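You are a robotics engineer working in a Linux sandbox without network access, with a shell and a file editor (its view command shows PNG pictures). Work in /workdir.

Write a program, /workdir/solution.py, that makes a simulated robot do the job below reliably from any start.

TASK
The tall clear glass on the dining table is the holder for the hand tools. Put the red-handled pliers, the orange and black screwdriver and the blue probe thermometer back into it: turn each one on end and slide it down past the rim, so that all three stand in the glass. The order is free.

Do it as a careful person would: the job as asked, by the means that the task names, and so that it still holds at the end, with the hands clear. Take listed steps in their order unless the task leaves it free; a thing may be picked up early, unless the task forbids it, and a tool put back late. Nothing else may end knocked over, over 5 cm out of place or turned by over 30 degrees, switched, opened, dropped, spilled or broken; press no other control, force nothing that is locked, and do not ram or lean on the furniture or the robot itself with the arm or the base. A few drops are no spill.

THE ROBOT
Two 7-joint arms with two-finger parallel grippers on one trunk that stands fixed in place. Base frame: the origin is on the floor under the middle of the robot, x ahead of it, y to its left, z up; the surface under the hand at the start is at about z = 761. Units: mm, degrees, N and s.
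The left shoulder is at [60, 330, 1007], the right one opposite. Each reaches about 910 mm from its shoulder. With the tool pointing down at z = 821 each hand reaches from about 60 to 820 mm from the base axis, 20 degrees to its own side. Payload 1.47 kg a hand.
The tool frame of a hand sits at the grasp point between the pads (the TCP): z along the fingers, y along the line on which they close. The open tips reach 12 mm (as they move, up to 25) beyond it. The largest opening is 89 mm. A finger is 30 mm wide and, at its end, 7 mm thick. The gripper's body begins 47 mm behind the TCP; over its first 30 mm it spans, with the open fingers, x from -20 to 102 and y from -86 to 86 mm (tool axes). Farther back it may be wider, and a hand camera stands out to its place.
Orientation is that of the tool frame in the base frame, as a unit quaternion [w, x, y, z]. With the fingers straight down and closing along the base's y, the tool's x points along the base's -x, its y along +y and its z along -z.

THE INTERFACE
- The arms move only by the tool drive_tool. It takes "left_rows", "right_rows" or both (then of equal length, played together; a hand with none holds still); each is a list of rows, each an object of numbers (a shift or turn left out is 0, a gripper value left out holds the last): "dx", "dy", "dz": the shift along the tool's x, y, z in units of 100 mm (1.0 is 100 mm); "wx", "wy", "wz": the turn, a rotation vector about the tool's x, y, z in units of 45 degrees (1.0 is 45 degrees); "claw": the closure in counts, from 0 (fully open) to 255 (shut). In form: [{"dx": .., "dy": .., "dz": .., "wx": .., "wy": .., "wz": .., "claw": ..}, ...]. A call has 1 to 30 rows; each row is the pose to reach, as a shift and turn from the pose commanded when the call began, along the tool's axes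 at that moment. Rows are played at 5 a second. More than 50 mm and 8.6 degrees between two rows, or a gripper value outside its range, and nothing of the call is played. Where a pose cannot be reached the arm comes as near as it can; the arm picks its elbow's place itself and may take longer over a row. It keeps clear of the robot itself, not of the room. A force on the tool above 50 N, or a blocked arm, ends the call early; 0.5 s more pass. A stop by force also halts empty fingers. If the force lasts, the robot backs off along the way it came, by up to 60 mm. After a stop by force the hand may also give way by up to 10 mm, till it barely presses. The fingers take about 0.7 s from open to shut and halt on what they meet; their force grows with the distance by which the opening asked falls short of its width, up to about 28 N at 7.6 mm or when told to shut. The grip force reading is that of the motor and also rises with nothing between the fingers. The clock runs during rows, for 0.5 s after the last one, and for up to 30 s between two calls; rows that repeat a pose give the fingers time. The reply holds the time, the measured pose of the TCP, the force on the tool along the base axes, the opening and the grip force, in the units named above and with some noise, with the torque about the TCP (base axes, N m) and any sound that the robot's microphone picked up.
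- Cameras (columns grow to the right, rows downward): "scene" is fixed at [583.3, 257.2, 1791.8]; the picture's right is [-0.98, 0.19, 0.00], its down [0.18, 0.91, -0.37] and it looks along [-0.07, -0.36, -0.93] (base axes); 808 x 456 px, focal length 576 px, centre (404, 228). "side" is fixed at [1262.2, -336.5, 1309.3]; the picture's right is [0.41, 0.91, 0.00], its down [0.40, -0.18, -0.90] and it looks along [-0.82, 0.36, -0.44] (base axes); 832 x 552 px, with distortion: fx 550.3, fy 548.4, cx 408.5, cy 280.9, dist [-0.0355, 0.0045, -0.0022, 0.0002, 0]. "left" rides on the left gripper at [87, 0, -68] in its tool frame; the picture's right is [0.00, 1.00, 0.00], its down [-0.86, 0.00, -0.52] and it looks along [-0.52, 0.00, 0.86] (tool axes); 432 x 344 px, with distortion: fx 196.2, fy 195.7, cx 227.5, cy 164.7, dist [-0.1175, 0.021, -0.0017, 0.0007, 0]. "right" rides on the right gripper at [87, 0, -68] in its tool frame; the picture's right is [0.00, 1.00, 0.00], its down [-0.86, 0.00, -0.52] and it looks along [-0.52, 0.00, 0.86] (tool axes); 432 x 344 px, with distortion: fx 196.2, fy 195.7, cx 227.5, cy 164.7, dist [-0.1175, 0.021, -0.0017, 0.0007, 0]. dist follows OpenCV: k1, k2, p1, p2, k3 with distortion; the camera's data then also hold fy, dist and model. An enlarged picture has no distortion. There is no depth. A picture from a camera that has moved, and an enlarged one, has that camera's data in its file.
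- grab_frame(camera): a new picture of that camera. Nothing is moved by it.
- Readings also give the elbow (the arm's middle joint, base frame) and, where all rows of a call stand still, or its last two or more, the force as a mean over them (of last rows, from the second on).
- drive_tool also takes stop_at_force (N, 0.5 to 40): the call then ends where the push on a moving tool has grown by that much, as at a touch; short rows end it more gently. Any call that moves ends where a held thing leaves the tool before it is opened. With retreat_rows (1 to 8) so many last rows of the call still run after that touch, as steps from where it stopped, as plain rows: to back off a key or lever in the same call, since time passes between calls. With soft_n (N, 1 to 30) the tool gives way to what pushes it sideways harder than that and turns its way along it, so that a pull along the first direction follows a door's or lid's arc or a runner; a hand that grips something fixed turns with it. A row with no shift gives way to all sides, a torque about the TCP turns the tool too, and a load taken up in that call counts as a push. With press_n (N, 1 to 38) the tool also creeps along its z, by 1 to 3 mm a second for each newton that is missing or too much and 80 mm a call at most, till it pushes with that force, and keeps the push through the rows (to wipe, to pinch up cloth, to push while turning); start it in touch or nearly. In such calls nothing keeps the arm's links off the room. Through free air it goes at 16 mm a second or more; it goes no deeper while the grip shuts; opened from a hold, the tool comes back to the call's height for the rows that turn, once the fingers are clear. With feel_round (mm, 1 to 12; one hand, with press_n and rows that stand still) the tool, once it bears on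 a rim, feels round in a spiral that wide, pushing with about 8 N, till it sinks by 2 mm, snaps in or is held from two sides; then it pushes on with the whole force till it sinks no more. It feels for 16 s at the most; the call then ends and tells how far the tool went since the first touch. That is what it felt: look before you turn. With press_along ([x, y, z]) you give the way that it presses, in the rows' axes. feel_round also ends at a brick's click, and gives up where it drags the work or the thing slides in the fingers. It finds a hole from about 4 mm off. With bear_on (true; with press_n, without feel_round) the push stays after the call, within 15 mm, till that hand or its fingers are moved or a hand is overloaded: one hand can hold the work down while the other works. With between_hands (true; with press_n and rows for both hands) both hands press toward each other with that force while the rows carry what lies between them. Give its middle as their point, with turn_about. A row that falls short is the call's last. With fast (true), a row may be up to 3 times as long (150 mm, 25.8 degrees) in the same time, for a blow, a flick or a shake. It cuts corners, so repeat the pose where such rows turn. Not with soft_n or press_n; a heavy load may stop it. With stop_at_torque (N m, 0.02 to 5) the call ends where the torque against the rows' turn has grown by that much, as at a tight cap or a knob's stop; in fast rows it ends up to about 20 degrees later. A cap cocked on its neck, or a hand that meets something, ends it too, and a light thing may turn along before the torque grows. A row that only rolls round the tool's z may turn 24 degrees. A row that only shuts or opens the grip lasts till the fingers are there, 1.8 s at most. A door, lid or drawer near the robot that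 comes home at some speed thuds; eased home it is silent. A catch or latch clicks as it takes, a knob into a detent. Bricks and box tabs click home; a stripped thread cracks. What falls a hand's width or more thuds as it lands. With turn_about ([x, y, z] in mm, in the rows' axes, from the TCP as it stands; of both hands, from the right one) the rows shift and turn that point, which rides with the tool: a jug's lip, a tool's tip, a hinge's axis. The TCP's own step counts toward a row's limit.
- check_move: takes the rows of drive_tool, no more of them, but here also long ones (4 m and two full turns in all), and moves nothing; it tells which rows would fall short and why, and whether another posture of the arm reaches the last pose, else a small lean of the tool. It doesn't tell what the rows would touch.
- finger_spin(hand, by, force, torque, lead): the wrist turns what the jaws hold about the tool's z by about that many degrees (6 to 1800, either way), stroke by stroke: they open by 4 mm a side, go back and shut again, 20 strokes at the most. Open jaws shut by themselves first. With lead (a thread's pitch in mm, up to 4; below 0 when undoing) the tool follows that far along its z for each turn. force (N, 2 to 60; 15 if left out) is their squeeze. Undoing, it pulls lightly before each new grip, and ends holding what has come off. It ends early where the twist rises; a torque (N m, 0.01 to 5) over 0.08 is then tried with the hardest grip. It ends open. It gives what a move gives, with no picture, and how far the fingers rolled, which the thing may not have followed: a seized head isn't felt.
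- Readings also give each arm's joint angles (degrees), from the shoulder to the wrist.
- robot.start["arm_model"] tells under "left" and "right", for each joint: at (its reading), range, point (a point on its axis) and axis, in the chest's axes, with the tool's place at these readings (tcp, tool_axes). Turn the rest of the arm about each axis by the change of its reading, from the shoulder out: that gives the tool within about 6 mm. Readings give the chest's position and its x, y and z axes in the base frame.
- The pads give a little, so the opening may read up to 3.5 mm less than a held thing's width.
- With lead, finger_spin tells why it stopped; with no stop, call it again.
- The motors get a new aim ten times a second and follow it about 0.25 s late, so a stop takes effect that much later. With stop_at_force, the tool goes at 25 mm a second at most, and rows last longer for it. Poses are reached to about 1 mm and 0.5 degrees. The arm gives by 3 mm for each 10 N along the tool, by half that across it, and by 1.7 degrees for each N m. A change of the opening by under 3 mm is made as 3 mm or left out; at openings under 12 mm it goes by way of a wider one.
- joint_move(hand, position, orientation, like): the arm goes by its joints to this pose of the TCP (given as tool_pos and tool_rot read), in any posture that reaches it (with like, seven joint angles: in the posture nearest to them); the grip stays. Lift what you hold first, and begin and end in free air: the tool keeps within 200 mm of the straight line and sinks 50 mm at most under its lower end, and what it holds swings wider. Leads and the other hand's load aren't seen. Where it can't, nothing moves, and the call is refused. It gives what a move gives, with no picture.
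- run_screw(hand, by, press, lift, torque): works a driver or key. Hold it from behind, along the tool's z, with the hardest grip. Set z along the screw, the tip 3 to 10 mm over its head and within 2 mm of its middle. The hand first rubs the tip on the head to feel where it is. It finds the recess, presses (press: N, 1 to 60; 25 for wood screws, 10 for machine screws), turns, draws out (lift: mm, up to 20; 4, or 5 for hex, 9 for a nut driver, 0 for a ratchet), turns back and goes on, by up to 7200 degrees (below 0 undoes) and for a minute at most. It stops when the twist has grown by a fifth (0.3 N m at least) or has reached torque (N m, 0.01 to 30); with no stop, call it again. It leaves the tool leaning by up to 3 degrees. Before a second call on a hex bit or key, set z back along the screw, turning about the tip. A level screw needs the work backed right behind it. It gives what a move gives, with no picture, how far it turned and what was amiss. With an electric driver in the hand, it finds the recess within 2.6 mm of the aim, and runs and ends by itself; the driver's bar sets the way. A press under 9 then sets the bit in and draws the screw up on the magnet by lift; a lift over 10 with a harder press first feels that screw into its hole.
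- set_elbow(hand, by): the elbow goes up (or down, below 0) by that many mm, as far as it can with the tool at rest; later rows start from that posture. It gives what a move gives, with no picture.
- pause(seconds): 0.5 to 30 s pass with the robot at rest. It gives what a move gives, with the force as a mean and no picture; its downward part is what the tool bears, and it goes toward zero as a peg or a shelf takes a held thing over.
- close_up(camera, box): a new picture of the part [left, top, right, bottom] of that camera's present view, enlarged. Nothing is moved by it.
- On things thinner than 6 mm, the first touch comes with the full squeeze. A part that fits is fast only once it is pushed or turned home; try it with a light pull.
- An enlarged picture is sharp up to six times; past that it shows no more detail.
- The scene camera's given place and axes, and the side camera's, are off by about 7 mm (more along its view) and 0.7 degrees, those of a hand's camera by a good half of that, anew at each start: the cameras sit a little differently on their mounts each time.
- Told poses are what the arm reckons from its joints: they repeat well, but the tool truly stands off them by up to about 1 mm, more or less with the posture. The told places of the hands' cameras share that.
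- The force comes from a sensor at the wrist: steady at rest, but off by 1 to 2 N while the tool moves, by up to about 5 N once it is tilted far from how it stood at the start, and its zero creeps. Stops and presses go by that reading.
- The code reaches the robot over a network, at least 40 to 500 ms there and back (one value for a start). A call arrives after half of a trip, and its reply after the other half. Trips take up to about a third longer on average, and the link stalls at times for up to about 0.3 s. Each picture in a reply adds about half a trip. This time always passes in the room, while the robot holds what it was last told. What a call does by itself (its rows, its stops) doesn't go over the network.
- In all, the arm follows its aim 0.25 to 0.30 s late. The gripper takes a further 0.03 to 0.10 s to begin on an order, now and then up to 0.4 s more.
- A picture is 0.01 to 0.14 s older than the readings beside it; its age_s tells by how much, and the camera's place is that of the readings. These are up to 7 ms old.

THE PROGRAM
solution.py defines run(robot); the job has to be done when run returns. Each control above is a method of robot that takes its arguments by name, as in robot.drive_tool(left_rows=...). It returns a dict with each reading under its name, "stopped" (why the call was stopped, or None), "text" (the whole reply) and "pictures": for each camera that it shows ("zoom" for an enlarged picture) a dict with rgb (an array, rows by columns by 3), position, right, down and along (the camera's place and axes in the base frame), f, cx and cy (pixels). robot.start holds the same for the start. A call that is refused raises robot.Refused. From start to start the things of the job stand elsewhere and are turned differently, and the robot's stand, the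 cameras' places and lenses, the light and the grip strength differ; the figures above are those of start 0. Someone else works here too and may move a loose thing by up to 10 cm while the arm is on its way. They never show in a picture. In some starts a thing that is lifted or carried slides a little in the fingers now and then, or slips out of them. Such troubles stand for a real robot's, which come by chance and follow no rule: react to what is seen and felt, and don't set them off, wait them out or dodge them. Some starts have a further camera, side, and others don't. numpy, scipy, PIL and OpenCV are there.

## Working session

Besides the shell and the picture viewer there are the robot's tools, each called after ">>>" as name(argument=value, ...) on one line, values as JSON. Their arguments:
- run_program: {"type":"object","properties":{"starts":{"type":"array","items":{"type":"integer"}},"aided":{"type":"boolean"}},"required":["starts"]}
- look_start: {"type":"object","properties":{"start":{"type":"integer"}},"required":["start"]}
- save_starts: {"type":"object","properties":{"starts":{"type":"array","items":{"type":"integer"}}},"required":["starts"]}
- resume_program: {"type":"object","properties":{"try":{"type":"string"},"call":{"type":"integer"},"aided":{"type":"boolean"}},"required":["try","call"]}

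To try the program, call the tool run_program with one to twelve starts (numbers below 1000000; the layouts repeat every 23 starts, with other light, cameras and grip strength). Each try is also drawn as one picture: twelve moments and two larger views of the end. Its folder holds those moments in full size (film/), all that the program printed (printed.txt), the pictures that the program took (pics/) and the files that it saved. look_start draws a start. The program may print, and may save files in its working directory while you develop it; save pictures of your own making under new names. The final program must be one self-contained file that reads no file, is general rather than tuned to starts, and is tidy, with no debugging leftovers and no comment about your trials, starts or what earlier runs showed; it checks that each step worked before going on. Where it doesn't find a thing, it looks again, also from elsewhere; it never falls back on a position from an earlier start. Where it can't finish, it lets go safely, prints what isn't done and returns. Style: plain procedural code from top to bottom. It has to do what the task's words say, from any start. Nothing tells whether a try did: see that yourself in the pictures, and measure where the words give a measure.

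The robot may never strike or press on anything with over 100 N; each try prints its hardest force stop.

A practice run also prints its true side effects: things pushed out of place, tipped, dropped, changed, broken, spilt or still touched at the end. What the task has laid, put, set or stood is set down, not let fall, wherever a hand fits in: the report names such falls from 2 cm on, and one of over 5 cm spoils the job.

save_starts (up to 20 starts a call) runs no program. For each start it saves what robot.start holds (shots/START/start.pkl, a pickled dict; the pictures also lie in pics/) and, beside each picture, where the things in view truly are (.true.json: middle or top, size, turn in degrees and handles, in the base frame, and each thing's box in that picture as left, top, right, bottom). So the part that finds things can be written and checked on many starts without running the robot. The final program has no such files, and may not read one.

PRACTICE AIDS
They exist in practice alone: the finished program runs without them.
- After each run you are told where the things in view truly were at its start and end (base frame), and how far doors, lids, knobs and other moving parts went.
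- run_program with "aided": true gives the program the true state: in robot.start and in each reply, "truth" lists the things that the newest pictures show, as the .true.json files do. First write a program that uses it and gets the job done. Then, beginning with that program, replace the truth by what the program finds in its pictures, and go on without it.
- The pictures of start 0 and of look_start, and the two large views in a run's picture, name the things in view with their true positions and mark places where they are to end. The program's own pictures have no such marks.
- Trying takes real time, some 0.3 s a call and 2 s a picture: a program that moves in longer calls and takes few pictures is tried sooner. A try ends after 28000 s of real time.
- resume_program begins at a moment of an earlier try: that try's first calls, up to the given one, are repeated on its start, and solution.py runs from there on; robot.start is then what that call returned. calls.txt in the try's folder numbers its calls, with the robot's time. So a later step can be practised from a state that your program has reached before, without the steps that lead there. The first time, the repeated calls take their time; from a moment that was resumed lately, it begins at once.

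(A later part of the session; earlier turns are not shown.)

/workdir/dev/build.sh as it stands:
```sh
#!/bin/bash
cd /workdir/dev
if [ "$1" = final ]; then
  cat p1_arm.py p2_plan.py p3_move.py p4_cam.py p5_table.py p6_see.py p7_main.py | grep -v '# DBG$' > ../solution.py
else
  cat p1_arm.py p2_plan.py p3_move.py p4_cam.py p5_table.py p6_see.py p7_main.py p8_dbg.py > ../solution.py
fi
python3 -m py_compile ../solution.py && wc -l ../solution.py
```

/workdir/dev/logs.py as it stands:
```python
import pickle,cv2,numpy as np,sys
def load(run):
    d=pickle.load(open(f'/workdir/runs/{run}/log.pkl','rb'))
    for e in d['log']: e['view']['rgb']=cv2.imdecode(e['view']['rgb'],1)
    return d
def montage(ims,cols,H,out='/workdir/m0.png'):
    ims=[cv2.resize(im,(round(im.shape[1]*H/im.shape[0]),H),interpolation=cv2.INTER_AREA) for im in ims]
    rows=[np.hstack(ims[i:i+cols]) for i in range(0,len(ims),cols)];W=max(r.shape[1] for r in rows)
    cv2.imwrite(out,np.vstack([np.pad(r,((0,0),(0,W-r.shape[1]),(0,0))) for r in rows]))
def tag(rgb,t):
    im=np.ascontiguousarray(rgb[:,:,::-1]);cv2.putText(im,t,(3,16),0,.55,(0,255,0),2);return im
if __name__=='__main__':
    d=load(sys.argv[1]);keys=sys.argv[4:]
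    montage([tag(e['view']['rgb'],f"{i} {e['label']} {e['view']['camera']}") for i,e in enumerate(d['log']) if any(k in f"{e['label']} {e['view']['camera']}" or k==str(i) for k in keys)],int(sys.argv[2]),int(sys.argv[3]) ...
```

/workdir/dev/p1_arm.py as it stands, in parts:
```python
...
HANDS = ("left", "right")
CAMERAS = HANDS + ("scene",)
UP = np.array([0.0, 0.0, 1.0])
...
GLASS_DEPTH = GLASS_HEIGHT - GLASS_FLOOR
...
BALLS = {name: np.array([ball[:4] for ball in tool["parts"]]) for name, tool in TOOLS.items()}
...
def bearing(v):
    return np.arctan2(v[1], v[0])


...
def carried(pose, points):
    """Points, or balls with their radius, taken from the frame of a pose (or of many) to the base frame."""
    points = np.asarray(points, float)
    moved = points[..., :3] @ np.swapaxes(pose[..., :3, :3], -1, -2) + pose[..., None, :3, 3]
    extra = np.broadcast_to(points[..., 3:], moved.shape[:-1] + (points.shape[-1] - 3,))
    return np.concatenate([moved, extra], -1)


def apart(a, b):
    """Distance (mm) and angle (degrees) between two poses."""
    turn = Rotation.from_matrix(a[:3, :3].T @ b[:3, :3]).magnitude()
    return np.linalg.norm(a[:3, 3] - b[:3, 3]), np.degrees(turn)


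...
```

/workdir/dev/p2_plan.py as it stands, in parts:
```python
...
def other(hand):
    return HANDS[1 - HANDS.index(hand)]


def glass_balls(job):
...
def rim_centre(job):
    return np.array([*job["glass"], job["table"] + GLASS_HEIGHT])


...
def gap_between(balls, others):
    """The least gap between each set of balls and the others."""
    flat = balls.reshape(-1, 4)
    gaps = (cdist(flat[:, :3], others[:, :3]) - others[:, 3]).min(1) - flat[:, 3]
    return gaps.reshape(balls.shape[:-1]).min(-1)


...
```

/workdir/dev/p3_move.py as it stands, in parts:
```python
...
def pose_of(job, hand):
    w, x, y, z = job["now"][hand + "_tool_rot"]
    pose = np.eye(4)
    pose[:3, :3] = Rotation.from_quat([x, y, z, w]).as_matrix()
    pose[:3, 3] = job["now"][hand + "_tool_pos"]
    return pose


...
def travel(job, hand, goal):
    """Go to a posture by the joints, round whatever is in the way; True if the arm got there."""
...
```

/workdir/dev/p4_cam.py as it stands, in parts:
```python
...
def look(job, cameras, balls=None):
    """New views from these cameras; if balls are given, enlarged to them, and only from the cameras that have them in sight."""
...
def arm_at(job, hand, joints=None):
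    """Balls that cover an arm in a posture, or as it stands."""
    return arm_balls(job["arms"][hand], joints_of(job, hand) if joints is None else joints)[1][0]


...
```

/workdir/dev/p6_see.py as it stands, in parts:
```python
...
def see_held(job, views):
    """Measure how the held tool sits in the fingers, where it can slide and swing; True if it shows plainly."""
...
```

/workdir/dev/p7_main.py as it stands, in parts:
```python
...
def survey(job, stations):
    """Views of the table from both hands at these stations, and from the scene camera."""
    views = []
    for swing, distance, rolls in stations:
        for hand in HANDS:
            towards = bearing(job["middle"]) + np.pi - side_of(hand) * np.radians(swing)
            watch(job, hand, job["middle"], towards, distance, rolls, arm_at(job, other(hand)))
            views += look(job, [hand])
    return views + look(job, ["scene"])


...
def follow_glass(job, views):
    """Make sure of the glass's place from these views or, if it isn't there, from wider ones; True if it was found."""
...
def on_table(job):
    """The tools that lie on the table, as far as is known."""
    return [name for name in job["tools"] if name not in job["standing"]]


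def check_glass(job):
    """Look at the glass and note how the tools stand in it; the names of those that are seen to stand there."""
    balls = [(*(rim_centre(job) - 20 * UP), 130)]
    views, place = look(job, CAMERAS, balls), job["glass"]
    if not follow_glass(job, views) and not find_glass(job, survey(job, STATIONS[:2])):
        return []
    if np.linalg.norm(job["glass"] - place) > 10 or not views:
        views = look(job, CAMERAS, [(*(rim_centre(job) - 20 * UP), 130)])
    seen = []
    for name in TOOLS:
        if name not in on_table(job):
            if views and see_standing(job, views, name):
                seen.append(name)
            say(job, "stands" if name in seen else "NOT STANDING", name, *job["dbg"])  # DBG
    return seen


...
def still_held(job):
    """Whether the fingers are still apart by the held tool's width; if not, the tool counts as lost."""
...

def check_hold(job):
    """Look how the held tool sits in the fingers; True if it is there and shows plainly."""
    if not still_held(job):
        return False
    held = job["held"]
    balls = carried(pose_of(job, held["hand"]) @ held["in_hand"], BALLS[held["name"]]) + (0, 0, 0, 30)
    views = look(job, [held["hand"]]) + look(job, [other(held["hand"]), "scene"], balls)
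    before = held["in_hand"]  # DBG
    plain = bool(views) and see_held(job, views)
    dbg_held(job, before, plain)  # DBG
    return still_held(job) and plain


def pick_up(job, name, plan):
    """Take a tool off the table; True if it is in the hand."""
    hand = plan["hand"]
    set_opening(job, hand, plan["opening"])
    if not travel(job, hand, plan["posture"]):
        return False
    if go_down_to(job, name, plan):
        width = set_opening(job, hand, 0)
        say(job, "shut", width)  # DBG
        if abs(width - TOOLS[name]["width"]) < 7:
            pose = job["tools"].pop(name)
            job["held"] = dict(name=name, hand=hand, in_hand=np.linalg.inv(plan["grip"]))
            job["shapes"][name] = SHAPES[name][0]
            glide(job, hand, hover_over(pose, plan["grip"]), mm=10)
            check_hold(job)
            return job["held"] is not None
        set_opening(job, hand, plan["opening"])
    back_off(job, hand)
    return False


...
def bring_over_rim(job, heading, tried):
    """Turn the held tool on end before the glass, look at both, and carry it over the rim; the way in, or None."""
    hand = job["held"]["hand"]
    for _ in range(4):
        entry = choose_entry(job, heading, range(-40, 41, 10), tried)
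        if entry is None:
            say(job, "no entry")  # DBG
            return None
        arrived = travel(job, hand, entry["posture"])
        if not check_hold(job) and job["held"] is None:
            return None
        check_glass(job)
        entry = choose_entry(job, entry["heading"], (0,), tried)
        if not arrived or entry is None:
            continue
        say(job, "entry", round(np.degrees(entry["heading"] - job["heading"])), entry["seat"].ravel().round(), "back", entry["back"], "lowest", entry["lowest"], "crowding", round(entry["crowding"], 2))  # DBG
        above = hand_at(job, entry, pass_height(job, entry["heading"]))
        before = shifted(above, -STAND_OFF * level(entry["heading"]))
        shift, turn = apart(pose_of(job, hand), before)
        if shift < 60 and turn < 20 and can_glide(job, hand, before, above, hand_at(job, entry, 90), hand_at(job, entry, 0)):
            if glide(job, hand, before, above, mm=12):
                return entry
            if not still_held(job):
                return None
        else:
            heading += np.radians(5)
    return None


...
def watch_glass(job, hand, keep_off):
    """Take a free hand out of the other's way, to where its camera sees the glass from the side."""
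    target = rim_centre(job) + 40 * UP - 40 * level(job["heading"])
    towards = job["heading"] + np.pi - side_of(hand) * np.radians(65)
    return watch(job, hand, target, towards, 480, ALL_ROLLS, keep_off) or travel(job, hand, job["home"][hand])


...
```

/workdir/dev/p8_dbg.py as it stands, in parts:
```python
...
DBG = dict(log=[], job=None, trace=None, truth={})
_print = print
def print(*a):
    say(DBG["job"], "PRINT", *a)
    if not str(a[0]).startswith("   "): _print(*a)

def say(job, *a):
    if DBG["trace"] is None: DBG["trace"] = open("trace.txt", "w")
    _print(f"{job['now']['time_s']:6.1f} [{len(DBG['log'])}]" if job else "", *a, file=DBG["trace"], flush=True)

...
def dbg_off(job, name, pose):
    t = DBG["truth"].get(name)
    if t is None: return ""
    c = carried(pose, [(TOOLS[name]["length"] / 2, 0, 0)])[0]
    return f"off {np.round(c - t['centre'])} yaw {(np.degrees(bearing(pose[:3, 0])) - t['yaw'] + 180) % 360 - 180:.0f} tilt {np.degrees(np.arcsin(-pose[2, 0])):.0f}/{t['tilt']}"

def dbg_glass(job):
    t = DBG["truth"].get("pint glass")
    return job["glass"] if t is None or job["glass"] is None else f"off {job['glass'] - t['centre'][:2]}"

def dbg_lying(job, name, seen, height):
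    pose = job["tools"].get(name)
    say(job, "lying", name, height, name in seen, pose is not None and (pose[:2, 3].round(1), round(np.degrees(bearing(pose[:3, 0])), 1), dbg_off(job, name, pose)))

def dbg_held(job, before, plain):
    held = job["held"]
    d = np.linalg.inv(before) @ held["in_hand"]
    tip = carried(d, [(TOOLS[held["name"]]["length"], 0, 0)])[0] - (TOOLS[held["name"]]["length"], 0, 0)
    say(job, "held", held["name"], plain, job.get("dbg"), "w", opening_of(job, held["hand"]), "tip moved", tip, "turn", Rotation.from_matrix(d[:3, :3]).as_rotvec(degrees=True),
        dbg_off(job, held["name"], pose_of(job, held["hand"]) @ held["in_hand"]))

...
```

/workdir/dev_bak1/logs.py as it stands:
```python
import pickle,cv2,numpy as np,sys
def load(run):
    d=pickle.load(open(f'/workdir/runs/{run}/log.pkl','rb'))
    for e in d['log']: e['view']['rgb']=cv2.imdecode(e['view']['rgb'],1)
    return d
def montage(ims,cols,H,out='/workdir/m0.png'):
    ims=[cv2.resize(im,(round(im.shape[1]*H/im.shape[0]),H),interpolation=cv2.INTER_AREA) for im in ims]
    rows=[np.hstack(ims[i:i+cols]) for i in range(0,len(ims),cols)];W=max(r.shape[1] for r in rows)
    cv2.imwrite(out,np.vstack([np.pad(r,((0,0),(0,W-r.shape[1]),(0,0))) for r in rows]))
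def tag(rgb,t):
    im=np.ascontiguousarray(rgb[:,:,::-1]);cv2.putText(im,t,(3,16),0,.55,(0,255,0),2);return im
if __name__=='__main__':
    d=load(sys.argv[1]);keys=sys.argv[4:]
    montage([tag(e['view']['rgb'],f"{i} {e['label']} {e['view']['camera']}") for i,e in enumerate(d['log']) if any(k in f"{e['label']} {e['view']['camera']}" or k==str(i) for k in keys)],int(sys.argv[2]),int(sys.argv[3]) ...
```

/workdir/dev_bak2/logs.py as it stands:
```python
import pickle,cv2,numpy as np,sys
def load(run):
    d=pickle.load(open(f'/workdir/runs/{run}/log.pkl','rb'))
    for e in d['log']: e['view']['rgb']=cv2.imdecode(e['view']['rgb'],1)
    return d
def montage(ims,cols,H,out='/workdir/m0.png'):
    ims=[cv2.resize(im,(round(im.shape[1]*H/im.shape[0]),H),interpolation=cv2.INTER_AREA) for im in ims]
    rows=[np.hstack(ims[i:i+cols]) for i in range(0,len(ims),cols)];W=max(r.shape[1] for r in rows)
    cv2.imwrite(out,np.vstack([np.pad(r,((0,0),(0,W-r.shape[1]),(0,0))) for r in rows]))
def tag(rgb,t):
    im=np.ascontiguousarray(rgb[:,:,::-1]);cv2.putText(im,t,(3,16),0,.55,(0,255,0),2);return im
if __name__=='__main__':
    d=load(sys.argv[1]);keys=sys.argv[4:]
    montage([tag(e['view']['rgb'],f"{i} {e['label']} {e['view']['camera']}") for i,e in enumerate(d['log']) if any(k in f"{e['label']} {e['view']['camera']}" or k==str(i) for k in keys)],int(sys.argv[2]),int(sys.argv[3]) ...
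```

View /workdir/runs/009_start0/film.png

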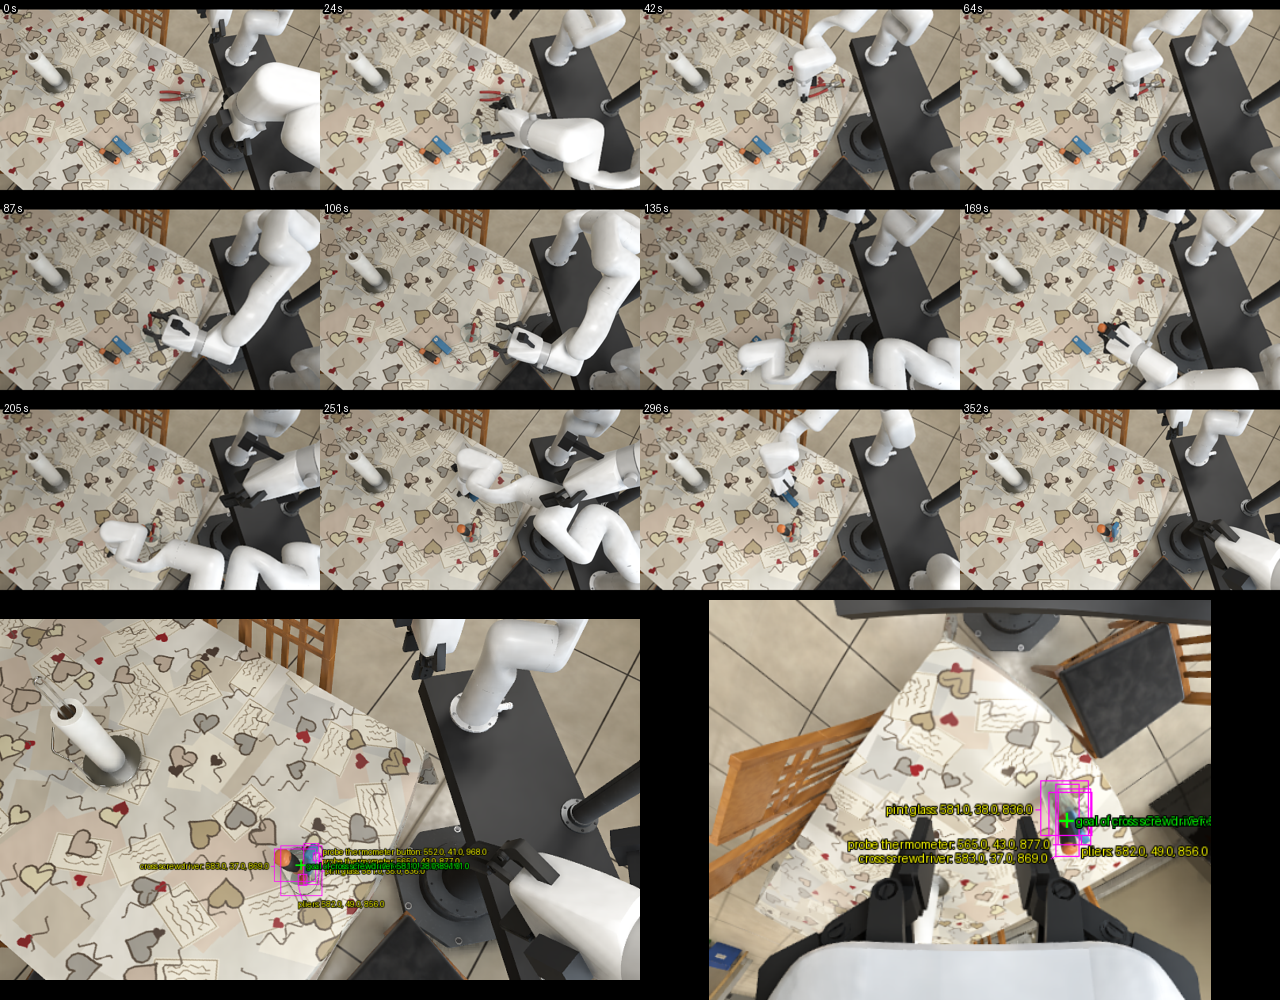

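```bash
cd /workdir; python3 dev/logs.py 009_start0 5 300 47 48 49 76 77 81 82 83 138 139 143 144 145 2>&1 | tail -1; python3 - <<'EOF'
import sys;sys.path.insert(0,'/workdir/dev')
from logs import *
d=load('009_start0')
montage([tag(d['log'][i]['view']['rgb'],f"{i} {d['log'][i]['view']['camera']}") for i in (47,48,49,76,77,81,82,83,138,139,143,144,145)],5,300)
EOF
```

```text
(no output)
```

View /workdir/m0.png

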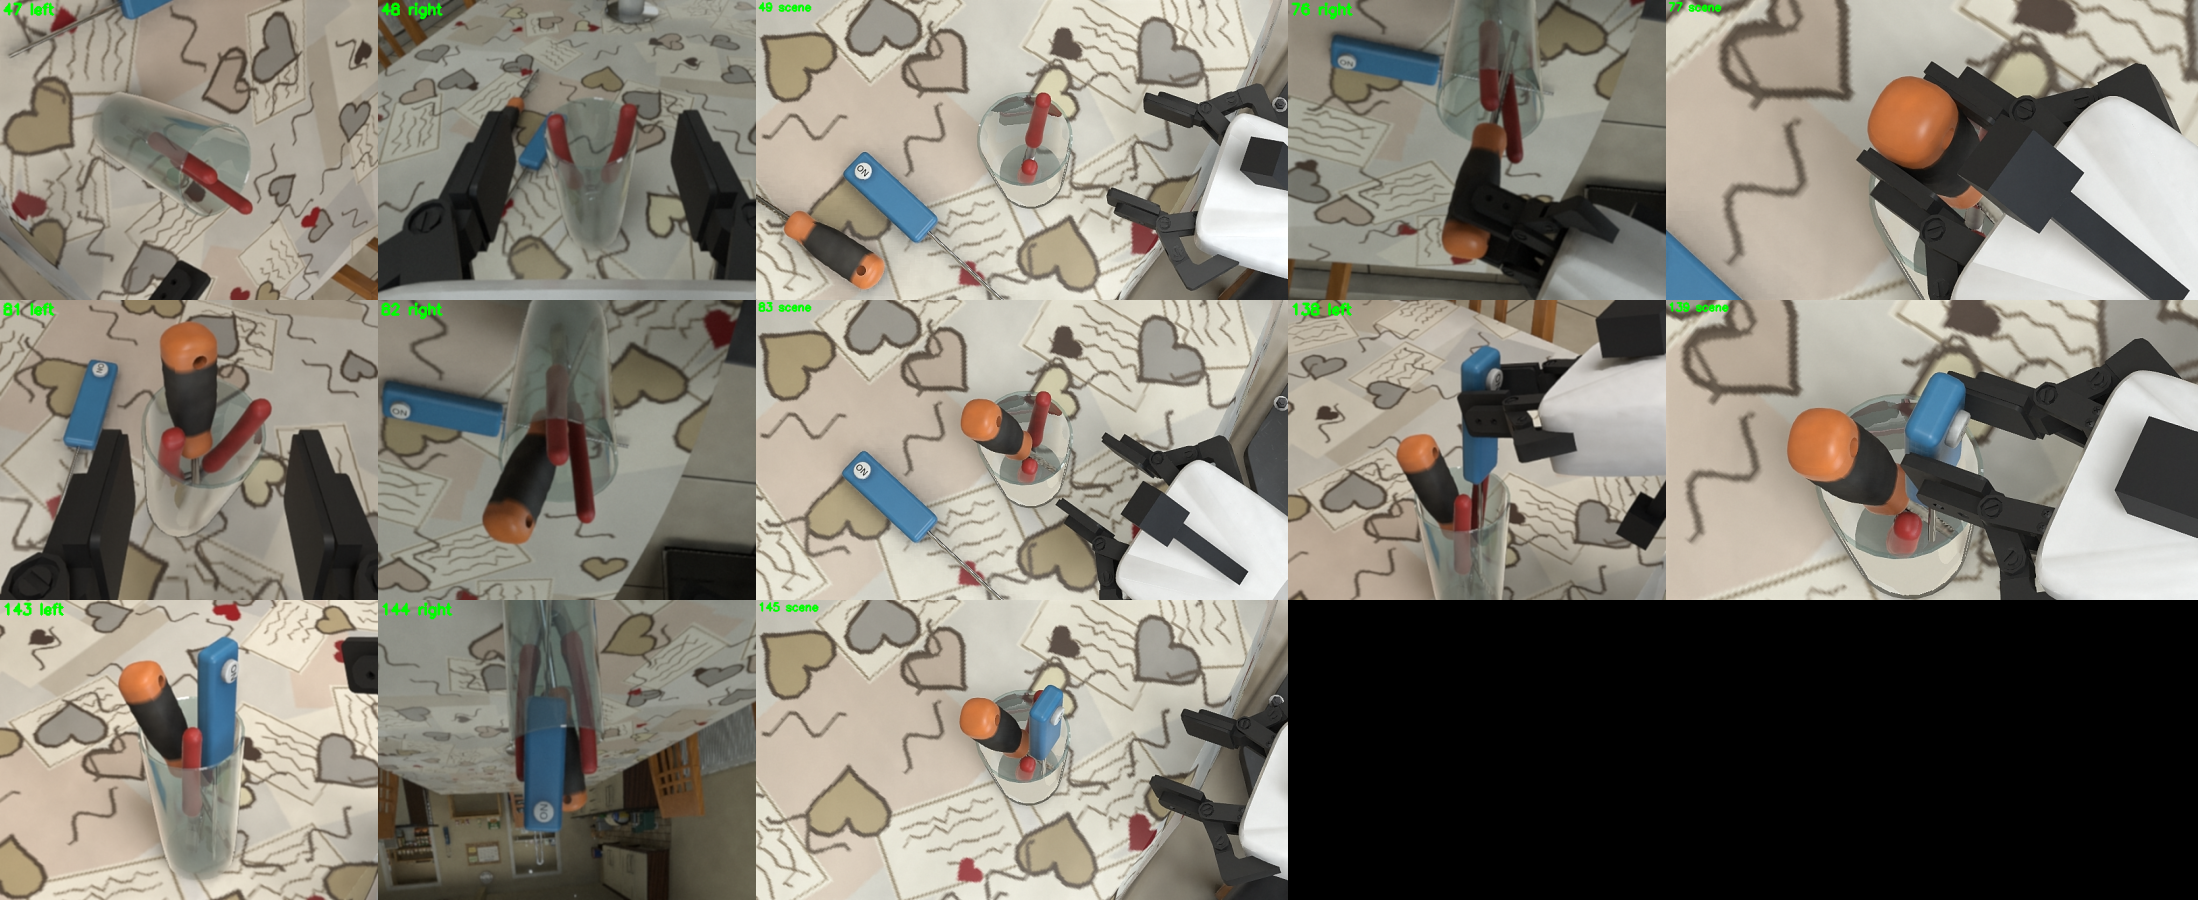

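```bash
cd /workdir; python3 - <<'EOF'
s=open('dev/p7_main.py').read()
def rep(a,b,n=1):
    global s
    assert s.count(a)>=1,(a,s.count(a))
    s=s.replace(a,b)
rep('''        if name not in on_table(job):
            if views and see_standing''','''        if name not in on_table(job) and not (job["held"] and job["held"]["name"] == name):
            if views and see_standing''')
a=s.index("def check_hold(job):");b=s.index("def pick_up(")
s=s[:a]+'''def check_hold(job, beside=()):
    """Look how the held tool sits in the fingers, with these balls in sight too; the views, or none unless it shows plainly."""
    if not still_held(job):
        return []
    held = job["held"]
    balls = carried(pose_of(job, held["hand"]) @ held["in_hand"], BALLS[held["name"]]) + (0, 0, 0, 30)
    views = look(job, [held["hand"]]) + look(job, [other(held["hand"]), "scene"], np.vstack([balls, *beside]))
    before = held["in_hand"]  # DBG
    plain = bool(views) and see_held(job, views)
    dbg_held(job, before, plain)  # DBG
    return views if still_held(job) and plain else []


'''+s[b:]
rep('''        if not check_hold(job) and job["held"] is None:
            return None
        check_glass(job)
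''','''        seen = check_hold(job)
        if job["held"] is None:
            return None
        check_glass(job)
''')
rep('''        if not arrived or entry is None:
            continue''','''        if not (arrived and seen and entry):
            continue''')
rep('''        if not check_hold(job) and job["held"] is None:
            return False
        if heights[0] > 90:
            found = follow_glass(job, look(job, CAMERAS, [(*(rim_centre(job) - 50 * UP), 110)]))
            say(job, "glass", found, job["dbg"], dbg_glass(job))  # DBG
            if np.linalg.norm(job["glass"] - place) > 12 or (heights[0] > GLASS_DEPTH and not found):
                return False
        if apart(before, job["held"]["in_hand"])[1] > 15:
            return False
''','''        views = check_hold(job, [(*(rim_centre(job) - 40 * UP), 70)])
        if not views or apart(before, job["held"]["in_hand"])[1] > 15:
            return False
        if heights[0] > 90:
            found = follow_glass(job, views)
            say(job, "glass", found, job["dbg"], dbg_glass(job))  # DBG
            if np.linalg.norm(job["glass"] - place) > 12 or (heights[0] > GLASS_DEPTH and not found):
                return False
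''')
rep('''    for hand in HANDS:
        travel(job, hand, job["home"][hand])
''','''    for hand in HANDS:
        if gap_between(arm_at(job, hand), glass_balls(job)) < 150:
            watch_glass(job, hand, arm_at(job, other(hand)))
''')
open('dev/p7_main.py','w').write(s)
s=open('dev/p8_dbg.py').read()
rep('''(pose[:2, 3].round(1), round(np.degrees(bearing(pose[:3, 0])), 1), dbg_off(job, name, pose)))''','''f"{pose[:2, 3]} {np.degrees(bearing(pose[:3, 0])):.1f} {dbg_off(job, name, pose)}")''')
rep('''    if not str(a[0]).startswith("   "): _print(*a)''','''    if not str(a[0]).startswith("   ") and "in the glass." != str(a[0])[-13:] or "Not" in str(a[0]): _print(*a)''')
open('dev/p8_dbg.py','w').write(s)
EOF
dev/build.sh
```

```text
1686 ../solution.py
```

>>> run_program(starts=[3,4,5,6,8,10,12,17], aided=true)

```text
start 3: the program ran to its end; ended at 203 s after 176 calls; force stops 0; side effects: none; picture: runs/010_start3/film.png
truly, at the start (base frame, mm): probe thermometer middle [487.0, 9.0, 769.0], turned 84.0 degrees; pint glass middle [663.0, -75.0, 836.0], turned -132.0 degrees; pliers middle [404.0, -209.0, 769.0], turned -163.0 degrees; cross screwdriver middle [716.0, 194.0, 776.0], turned 60.0 degrees; probe thermometer button middle [478.0, -82.0, 779.0], slid to -0.0 (shut 0.0, open 3.0)
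truly, at the end (base frame, mm): probe thermometer middle [647.0, -66.0, 877.0], turned 21.0 degrees; pint glass middle [663.0, -75.0, 836.0], turned -132.0 degrees; pliers middle [672.0, -67.0, 855.0], turned -103.0 degrees; cross screwdriver middle [665.0, -76.0, 868.0], turned -177.0 degrees; probe thermometer button middle [629.0, -64.0, 967.0], slid to -0.0 (shut 0.0, open 3.0)
truly, parts that move: probe thermometer button slides from 0 (shut) to 3 (open) mm: -0 at the start, -0 to -0 on the way, -0 at the end
robot time 202 s, real 440 s, 91 pictures

start 4: the program ran to its end; ended at 482 s after 446 calls; force stops 0; side effects: none; picture: runs/010_start4/film.png
truly, at the start (base frame, mm): probe thermometer middle [519.0, -98.0, 769.0], turned -4.0 degrees; pint glass middle [817.0, -36.0, 836.0], turned 146.0 degrees; pliers middle [362.0, -244.0, 769.0], turned -151.0 degrees; cross screwdriver middle [803.0, 245.0, 776.0], turned 7.0 degrees; probe thermometer button middle [428.0, -91.0, 779.0], slid to -0.0 (shut 0.0, open 3.0)
truly, at the end (base frame, mm): probe thermometer middle [797.0, -35.0, 877.0], turned 39.0 degrees; pint glass middle [817.0, -36.0, 836.0], turned 146.0 degrees; pliers middle [819.0, -25.0, 856.0], turned -56.0 degrees; cross screwdriver middle [819.0, -39.0, 869.0], turned -174.0 degrees; probe thermometer button middle [786.0, -33.0, 969.0], slid to -0.0 (shut 0.0, open 3.0)
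truly, parts that move: probe thermometer button slides from 0 (shut) to 3 (open) mm: -0 at the start, -0 to -0 on the way, -0 at the end
The pliers slipped out of the fingers.
robot time 480 s, real 1127 s, 264 pictures

start 5: the program ran to its end; ended at 285 s after 239 calls; force stops 0; side effects: none; picture: runs/010_start5/film.png
truly, at the start (base frame, mm): probe thermometer middle [528.0, -20.0, 769.0], turned 56.0 degrees; pint glass middle [779.0, -75.0, 836.0], turned -107.0 degrees; pliers middle [362.0, -160.0, 769.0], turned 126.0 degrees; cross screwdriver middle [744.0, 189.0, 776.0], turned 34.0 degrees; probe thermometer button middle [477.0, -96.0, 779.0], slid to -0.0 (shut 0.0, open 3.0)
truly, at the end (base frame, mm): probe thermometer middle [762.0, -75.0, 877.0], turned 99.0 degrees; pint glass middle [779.0, -75.0, 836.0], turned -107.0 degrees; pliers middle [776.0, -63.0, 856.0], turned -39.0 degrees; cross screwdriver middle [781.0, -75.0, 869.0], turned 172.0 degrees; probe thermometer button middle [753.0, -81.0, 968.0], slid to -0.0 (shut 0.0, open 3.0)
truly, parts that move: probe thermometer button slides from 0 (shut) to 3 (open) mm: -0 at the start, -0 to -0 on the way, -0 at the end
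The screwdriver slipped out of the fingers.
The screwdriver slipped out of the fingers.
robot time 284 s, real 573 s, 113 pictures

start 6: the program ran to its end; ended at 407 s after 379 calls; force stops 0; side effects: none; picture: runs/010_start6/film.png
truly, at the start (base frame, mm): probe thermometer middle [585.0, 205.0, 769.0], turned -142.0 degrees; pint glass middle [799.0, -13.0, 836.0], turned 90.0 degrees; pliers middle [340.0, -142.0, 769.0], turned -179.0 degrees; cross screwdriver middle [782.0, 387.0, 776.0], turned -41.0 degrees
truly, at the end (base frame, mm): probe thermometer middle [615.0, 183.0, 777.0], turned -114.0 degrees; pint glass middle [799.0, -13.0, 836.0], turned 90.0 degrees; pliers middle [417.0, -133.0, 769.0], turned 144.0 degrees; cross screwdriver middle [807.0, -12.0, 871.0], turned 176.0 degrees; probe thermometer button middle [661.0, 263.0, 777.0], slid to -0.0 (shut 0.0, open 3.0)
truly, parts that move: probe thermometer button slides from 0 (shut) to 3 (open) mm: -0 at the start, -0 to -0 on the way, -0 at the end
The thermometer slipped out of the fingers.
Not done: the pliers is not seen to stand in the glass.
Not done: the thermometer is not seen to stand in the glass.
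robot time 406 s, real 1027 s, 190 pictures

start 8: the program ran to its end; ended at 294 s after 230 calls; force stops 0; side effects: none; picture: runs/010_start8/film.png
truly, at the start (base frame, mm): probe thermometer middle [600.0, 89.0, 769.0], turned 125.0 degrees; pint glass middle [701.0, -68.0, 836.0], turned 37.0 degrees; pliers middle [448.0, -95.0, 769.0], turned 75.0 degrees; cross screwdriver middle [752.0, 234.0, 776.0], turned 52.0 degrees
truly, at the end (base frame, mm): probe thermometer middle [716.0, -68.0, 874.0], turned 114.0 degrees; pint glass middle [701.0, -68.0, 836.0], turned 37.0 degrees; pliers middle [694.0, -58.0, 856.0], turned 2.0 degrees; cross screwdriver middle [692.0, -67.0, 866.0], turned 29.0 degrees; probe thermometer button middle [715.0, -88.0, 964.0], slid to -0.0 (shut 0.0, open 3.0)
truly, parts that move: probe thermometer button slides from 0 (shut) to 3 (open) mm: -0 at the start, -0 to -0 on the way, -0 at the end
robot time 292 s, real 638 s, 119 pictures

start 10: the program ran to its end; ended at 302 s after 266 calls; force stops 0; side effects: none; picture: runs/010_start10/film.png
truly, at the start (base frame, mm): probe thermometer middle [654.0, 144.0, 769.0], turned -147.0 degrees; pint glass middle [927.0, -148.0, 836.0], turned -129.0 degrees; pliers middle [527.0, -172.0, 769.0], turned 125.0 degrees; cross screwdriver middle [670.0, 19.0, 776.0], turned -149.0 degrees
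truly, at the end (base frame, mm): probe thermometer middle [905.0, -147.0, 877.0], turned -23.0 degrees; pint glass middle [927.0, -148.0, 836.0], turned -129.0 degrees; pliers middle [923.0, -137.0, 856.0], turned -29.0 degrees; cross screwdriver middle [927.0, -145.0, 869.0], turned -147.0 degrees; probe thermometer button middle [892.0, -145.0, 969.0], slid to -0.0 (shut 0.0, open 3.0); kitchen roll middle [998.0, -344.0, 878.0], turned 45.0 degrees; kitchen roll holder middle [1006.0, -348.0, 930.0], turned 45.0 degrees
truly, parts that move: probe thermometer button slides from 0 (shut) to 3 (open) mm: -0 at the start, -0 to -0 on the way, -0 at the end
robot time 301 s, real 646 s, 138 pictures

start 12: the program ran to its end; ended at 328 s after 232 calls; force stops 0; side effects: none; picture: runs/010_start12/film.png
truly, at the start (base frame, mm): probe thermometer middle [543.0, -6.0, 769.0], turned -144.0 degrees; pint glass middle [761.0, -81.0, 836.0], turned -1.0 degrees; pliers middle [410.0, -175.0, 769.0], turned -121.0 degrees; cross screwdriver middle [829.0, 300.0, 776.0], turned 58.0 degrees
truly, at the end (base frame, mm): probe thermometer middle [742.0, -72.0, 877.0], turned 34.0 degrees; pint glass middle [761.0, -81.0, 836.0], turned -1.0 degrees; pliers middle [764.0, -69.0, 856.0], turned -52.0 degrees; cross screwdriver middle [762.0, -82.0, 868.0], turned 175.0 degrees; probe thermometer button middle [726.0, -73.0, 968.0], slid to -0.0 (shut 0.0, open 3.0)
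truly, parts that move: probe thermometer button slides from 0 (shut) to 3 (open) mm: -0 at the start, -0 to -0 on the way, -0 at the end
robot time 325 s, real 688 s, 118 pictures

start 17: the program ran to its end; ended at 323 s after 228 calls; force stops 0; side effects: none; picture: runs/010_start17/film.png
truly, at the start (base frame, mm): probe thermometer middle [743.0, -29.0, 769.0], turned 12.0 degrees; pint glass middle [921.0, -212.0, 836.0], turned 59.0 degrees; pliers middle [529.0, -97.0, 769.0], turned -47.0 degrees; cross screwdriver middle [825.0, 290.0, 776.0], turned -111.0 degrees
truly, at the end (base frame, mm): probe thermometer middle [901.0, -209.0, 876.0], turned 64.0 degrees; pint glass middle [921.0, -212.0, 836.0], turned 59.0 degrees; pliers middle [919.0, -200.0, 856.0], turned -35.0 degrees; cross screwdriver middle [923.0, -211.0, 869.0], turned 161.0 degrees; probe thermometer button middle [885.0, -222.0, 966.0], slid to -0.0 (shut 0.0, open 3.0); kitchen roll middle [998.0, -344.0, 878.0], turned 45.0 degrees; kitchen roll holder middle [1006.0, -348.0, 930.0], turned 45.0 degrees
truly, parts that move: probe thermometer button slides from 0 (shut) to 3 (open) mm: -0 at the start, -0 to -0 on the way, -0 at the end
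robot time 321 s, real 679 s, 115 pictures
```

```bash
cd /workdir; cut -c1-170 runs/010_start6/trace.txt | awk 'NR<=110' | grep -v "stands"
```

```text
  15.7 [5] lying pliers 0.9797267127368187 True [ 425.5 -147.7] -178.9 off [-1. -7.  1.] yaw 0 tilt -1/1
  15.7 [5] lying screwdriver 0.9331071796465893 True [703.7 452.2] -40.6 off [-1. -1. -4.] yaw 0 tilt 3/0
  15.7 [5] lying thermometer 0.9230769230769231 True [670.2 269.7] -142.3 off [ 0. -1.  0.] yaw -0 tilt -0/0
  15.7 [8] glass off [-0.6 -0.5] [65 71 85] table 761.3 middle [596.7 -31.5 761.3]
  15.7 [8] PLAN pliers left (2, -1) 0.4 direct
  33.5 [9] lying pliers 42 True [ 426.1 -148.4] -179.0 off [-1. -8.  1.] yaw 0 tilt -1/1
  37.5 [10] lying pliers 22 True [ 439.2 -227.2] 119.3 off [-20. -18.   1.] yaw -25 tilt -1/1
  41.0 [15] PLAN pliers left (2, -1) 0.4 direct
  46.8 [16] lying pliers 42 True [ 478.7 -194.2] 141.8 off [-7. -7.  1.] yaw -2 tilt -1/1
  50.2 [17] lying pliers 22 True [ 482.  -191.9] 143.6 off [-5. -7.  1.] yaw -0 tilt -1/1
  52.5 [18] lying pliers 0 True [ 480.  -195.2] 142.0 off [-5. -9.  1.] yaw -2 tilt -1/1
  56.6 [19] lying pliers None False [ 480.  -195.2] 142.0 off [-5. -9.  1.] yaw -2 tilt -1/1
  60.0 [24] NOT STANDING pliers [-24  -8  -1] [6 0]
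  60.0 [24] PLAN pliers left (2, -1) 0.4 direct
  66.0 [25] lying pliers 42 True [ 439.7 -227.8] 119.7 off [-20. -19.   1.] yaw -24 tilt -1/1
  69.7 [26] lying pliers 22 True [ 436.7 -230.9] 117.8 off [-21. -21.   1.] yaw -26 tilt -1/1
  72.3 [27] lying pliers 0 True [ 436.9 -231.2] 117.8 off [-21. -21.   1.] yaw -26 tilt -1/1
  76.4 [28] lying pliers None True [ 443.2 -226. ] 121.1 off [-19. -19.   1.] yaw -23 tilt -1/1
  80.0 [33] PLAN pliers left (2, -1) 0.6 direct
  85.6 [34] lying pliers 42 True [ 475.6 -197.3] 140.0 off [-8. -8.  1.] yaw -4 tilt -1/1
  89.0 [35] lying pliers 22 True [ 446.5 -222.1] 122.9 off [-18. -16.   1.] yaw -21 tilt -1/1
  92.5 [40] PLAN pliers left (2, -1) 0.4 direct
  98.0 [41] lying pliers 42 True [ 478.9 -194.5] 141.8 off [-6. -8.  1.] yaw -2 tilt -1/1
 101.4 [42] lying pliers 22 True [ 482.  -192.1] 143.8 off [-5. -8.  1.] yaw -0 tilt -1/1
 103.7 [43] lying pliers 0 True [ 482.5 -192.5] 143.9 off [-5. -8.  1.] yaw -0 tilt -1/1
 107.8 [44] lying pliers None False [ 482.5 -192.5] 143.9 off [-5. -8.  1.] yaw -0 tilt -1/1
 111.3 [49] NOT STANDING pliers [-25  -8  -1] [6 0]
 111.3 [49] PLAN pliers left (2, -1) 0.4 direct
 117.8 [50] lying pliers 42 True [ 436.4 -229.9] 117.9 off [-21. -20.   1.] yaw -26 tilt -1/1
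 121.6 [51] lying pliers 22 True [ 436.7 -230.9] 117.8 off [-21. -21.   1.] yaw -26 tilt -1/1
 124.3 [52] lying pliers 0 True [ 436.8 -231. ] 117.7 off [-21. -21.   1.] yaw -26 tilt -1/1
 128.3 [53] lying pliers None True [ 446.  -223.1] 123.2 off [-19. -17.   1.] yaw -21 tilt -1/1
 131.7 [58] PLAN pliers left (2, -1) 0.4 direct
 136.9 [59] lying pliers 42 True [ 472.9 -199.7] 138.4 off [-9. -9.  1.] yaw -6 tilt -1/1
 140.5 [60] lying pliers 22 True [ 473.2 -200.3] 138.4 off [ -9. -10.   1.] yaw -6 tilt -1/1
 142.8 [61] lying pliers 0 True [ 476.4 -198.2] 140.3 off [ -8. -10.   1.] yaw -4 tilt -1/1
 146.7 [62] lying pliers None False [ 476.4 -198.2] 140.3 off [ -8. -10.   1.] yaw -4 tilt -1/1
 150.1 [67] NOT STANDING pliers [-24  -8  -1] [6 0]
 150.1 [67] PLAN pliers left (2, -1) 0.4 direct
 155.6 [68] lying pliers 42 True [ 481.8 -191.4] 143.6 off [-5. -7.  1.] yaw -0 tilt -1/1
 159.1 [69] lying pliers 22 True [ 479.3 -194.9] 141.9 off [-6. -8.  1.] yaw -2 tilt -1/1
 161.6 [70] lying pliers 0 True [ 479.5 -195.3] 141.8 off [-6. -8.  1.] yaw -2 tilt -1/1
 165.6 [71] lying pliers None False [ 479.5 -195.3] 141.8 off [-6. -8.  1.] yaw -2 tilt -1/1
 169.0 [76] NOT STANDING pliers [-25  -8  -2] [6 0]
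 169.0 [76] PLAN screwdriver left (20, 1) 0.4 direct
 177.6 [77] lying screwdriver 42 True [703.5 453.9] -40.9 off [-1.  0. -4.] yaw 0 tilt 3/0
 180.9 [78] lying screwdriver 22 True [703.9 453.4] -41.0 off [-1. -0. -4.] yaw 0 tilt 3/0
 183.1 [79] lying screwdriver 0 True [703.9 453.8] -40.8 off [-1.  0. -4.] yaw 0 tilt 3/0
 187.2 [80] lying screwdriver None True [704.1 453.6] -41.0 off [-1. -0. -4.] yaw 0 tilt 3/0
 189.0 [80] shut 33.6
 191.2 [83] held screwdriver True [74 53 53] w 33.6 tip moved [ 1.1  0.2 -0.1] turn [-0.3  0.4 -0.1] off [-0. -1. -5.] yaw 0 tilt 3/0
 198.1 [86] held screwdriver True [72 87 80] w 33.6 tip moved [-1.3 -1.9 -1.3] turn [-2.8 -0.2 -0.1] off [ 3. -1.  0.] yaw 151 tilt 90/87
 198.1 [88] entry 0 [  4.   0. -11.   0.] back 0.0 lowest 0.0 crowding 0.0
 201.2 [91] held screwdriver True [75 81 75] w 33.6 tip moved [1.1 0.4 0.4] turn [-0.9 -0.4  0.2] off [ 3. -1.  0.] yaw -168 tilt 89/87
 201.2 [91] glass True [ 0 52 28] off [ 0.  -0.3]
 204.5 [94] held screwdriver True [77 91 76] w 33.6 tip moved [-1.   0.9  0.6] turn [-0.7 -0.1  0.4] off [ 3. -1.  1.] yaw -19 tilt 89/85
 204.5 [94] glass True [ 1 52 31] off [ 2. -2.]
 207.9 [97] held screwdriver True [81 86 78] w 33.6 tip moved [0.3 0.1 0.7] turn [-0.5 -0.3  0.1] off [ 4. -2.  0.] yaw -3 tilt 86/82
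 214.5 [97] PRINT    STOPPED drive_tool stopped in row 10 (left hand): the force on the tool changed by as much as was asked; the commanded pose now lies on the row's lin
 214.5 [97] down at 1.9 lowest 0.0
 221.1 [103] PLAN thermometer left (20, 1) 0.6 direct
 230.8 [104] lying thermometer 42 True [669.9 270.1] -142.1 off [ 0. -1.  0.] yaw -0 tilt -0/0
 235.0 [105] lying thermometer 22 True [670.  270.1] -142.3 off [ 0. -1.  0.] yaw -0 tilt -0/0
 237.2 [106] lying thermometer 0 True [669.9 270.4] -142.2 off [-0. -1.  0.] yaw -0 tilt -0/0
 241.1 [107] lying thermometer None True [669.7 270. ] -142.3 off [-0. -1.  0.] yaw -0 tilt -0/0
 242.7 [107] shut 31.9
 245.0 [110] held thermometer True [61  2  3] w 31.9 tip moved [-27.1   5.4 119.7] turn [ -0.5 -35.9   2.3] off [-29.  28.  13.] yaw -31 tilt 36/101
 248.7 [110] PRINT    STOPPED joint_move stopped (left hand): the held thing left the tool; the commanded pose is now the measured one
 248.7 [110] PRINT The thermometer slipped out of the fingers.
 253.3 [116] NOT STANDING thermometer [ 6 17  0] [0 0 0]
 271.1 [124] NOT STANDING thermometer [ 6 17  0] [0 0 0]
 271.1 [124] PLAN thermometer left (20, 1) 0.6 direct
 283.0 [125] lying thermometer 42 False [666.2 277.4] -113.8 off [ 8. -4. -8.] yaw 0 tilt -0/90
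 286.3 [130] NOT STANDING thermometer [ 6 17  0] [0 0]
 286.3 [130] PLAN thermometer left (20, 1) 0.6 direct
 293.1 [131] lying thermometer 42 False [650.1 285.6] -113.8 off [-8.  4. -8.] yaw 0 tilt -0/90
 296.4 [136] NOT STANDING thermometer [ 6 17  0] [0 0]
 311.2 [144] NOT STANDING thermometer [ 6 17  0] [0 0 0]
 311.2 [144] PLAN thermometer left (20, 1) 0.6 direct
 323.2 [145] lying thermometer 42 False [666.  277.1] -113.7 off [ 8. -4. -8.] yaw 0 tilt -0/90
 326.6 [150] NOT STANDING thermometer [ 6 17  0] [0 0]
 342.9 [158] NOT STANDING thermometer [ 6 17  0] [0 0 0]
 342.9 [158] PLAN thermometer left (20, 1) 0.6 direct
 354.9 [159] lying thermometer 42 True [649.7 283.7] -113.7 off [-9.  2. -8.] yaw 0 tilt -0/90
 358.2 [164] PLAN thermometer left (20, 1) 0.6 direct
 363.8 [165] lying thermometer 42 False [650.1 286. ] -113.7 off [-8.  5. -8.] yaw 0 tilt -0/90
 367.0 [170] NOT STANDING thermometer [ 6 17  0] [0 0]
 382.8 [178] NOT STANDING thermometer [ 6 17  0] [0 0 0]
 382.8 [178] PLAN thermometer left (20, 1) 0.6 direct
 393.8 [179] lying thermometer 42 True [649.9 283.6] -113.8 off [-9.  2. -8.] yaw 0 tilt -0/90
 397.1 [184] PLAN thermometer left (20, 1) 0.6 direct
 403.1 [185] lying thermometer 42 False [650.3 286.4] -113.6 off [-8.  5. -8.] yaw 0 tilt -0/90
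 406.4 [190] NOT STANDING thermometer [ 6 17  0] [0 0]
 406.4 [190] PRINT Not done: the pliers is not seen to stand in the glass.
 406.4 [190] PRINT The screwdriver: in the glass.
 406.4 [190] PRINT Not done: the thermometer is not seen to stand in the glass.
```

```bash
cd /workdir; cat > dev/mm.py <<'EOF'
import sys;sys.path.insert(0,'/workdir/dev')
from logs import *
d=load(sys.argv[1])
montage([tag(d['log'][i]['view']['rgb'],f"{i} {d['log'][i]['view']['camera']}") for i in map(int,sys.argv[4:])],int(sys.argv[2]),int(sys.argv[3]))
EOF
python3 dev/mm.py 010_start6 4 344 8 9 15 18 103 106 107 108 109 124 110 111
```

```text
(no output)
```

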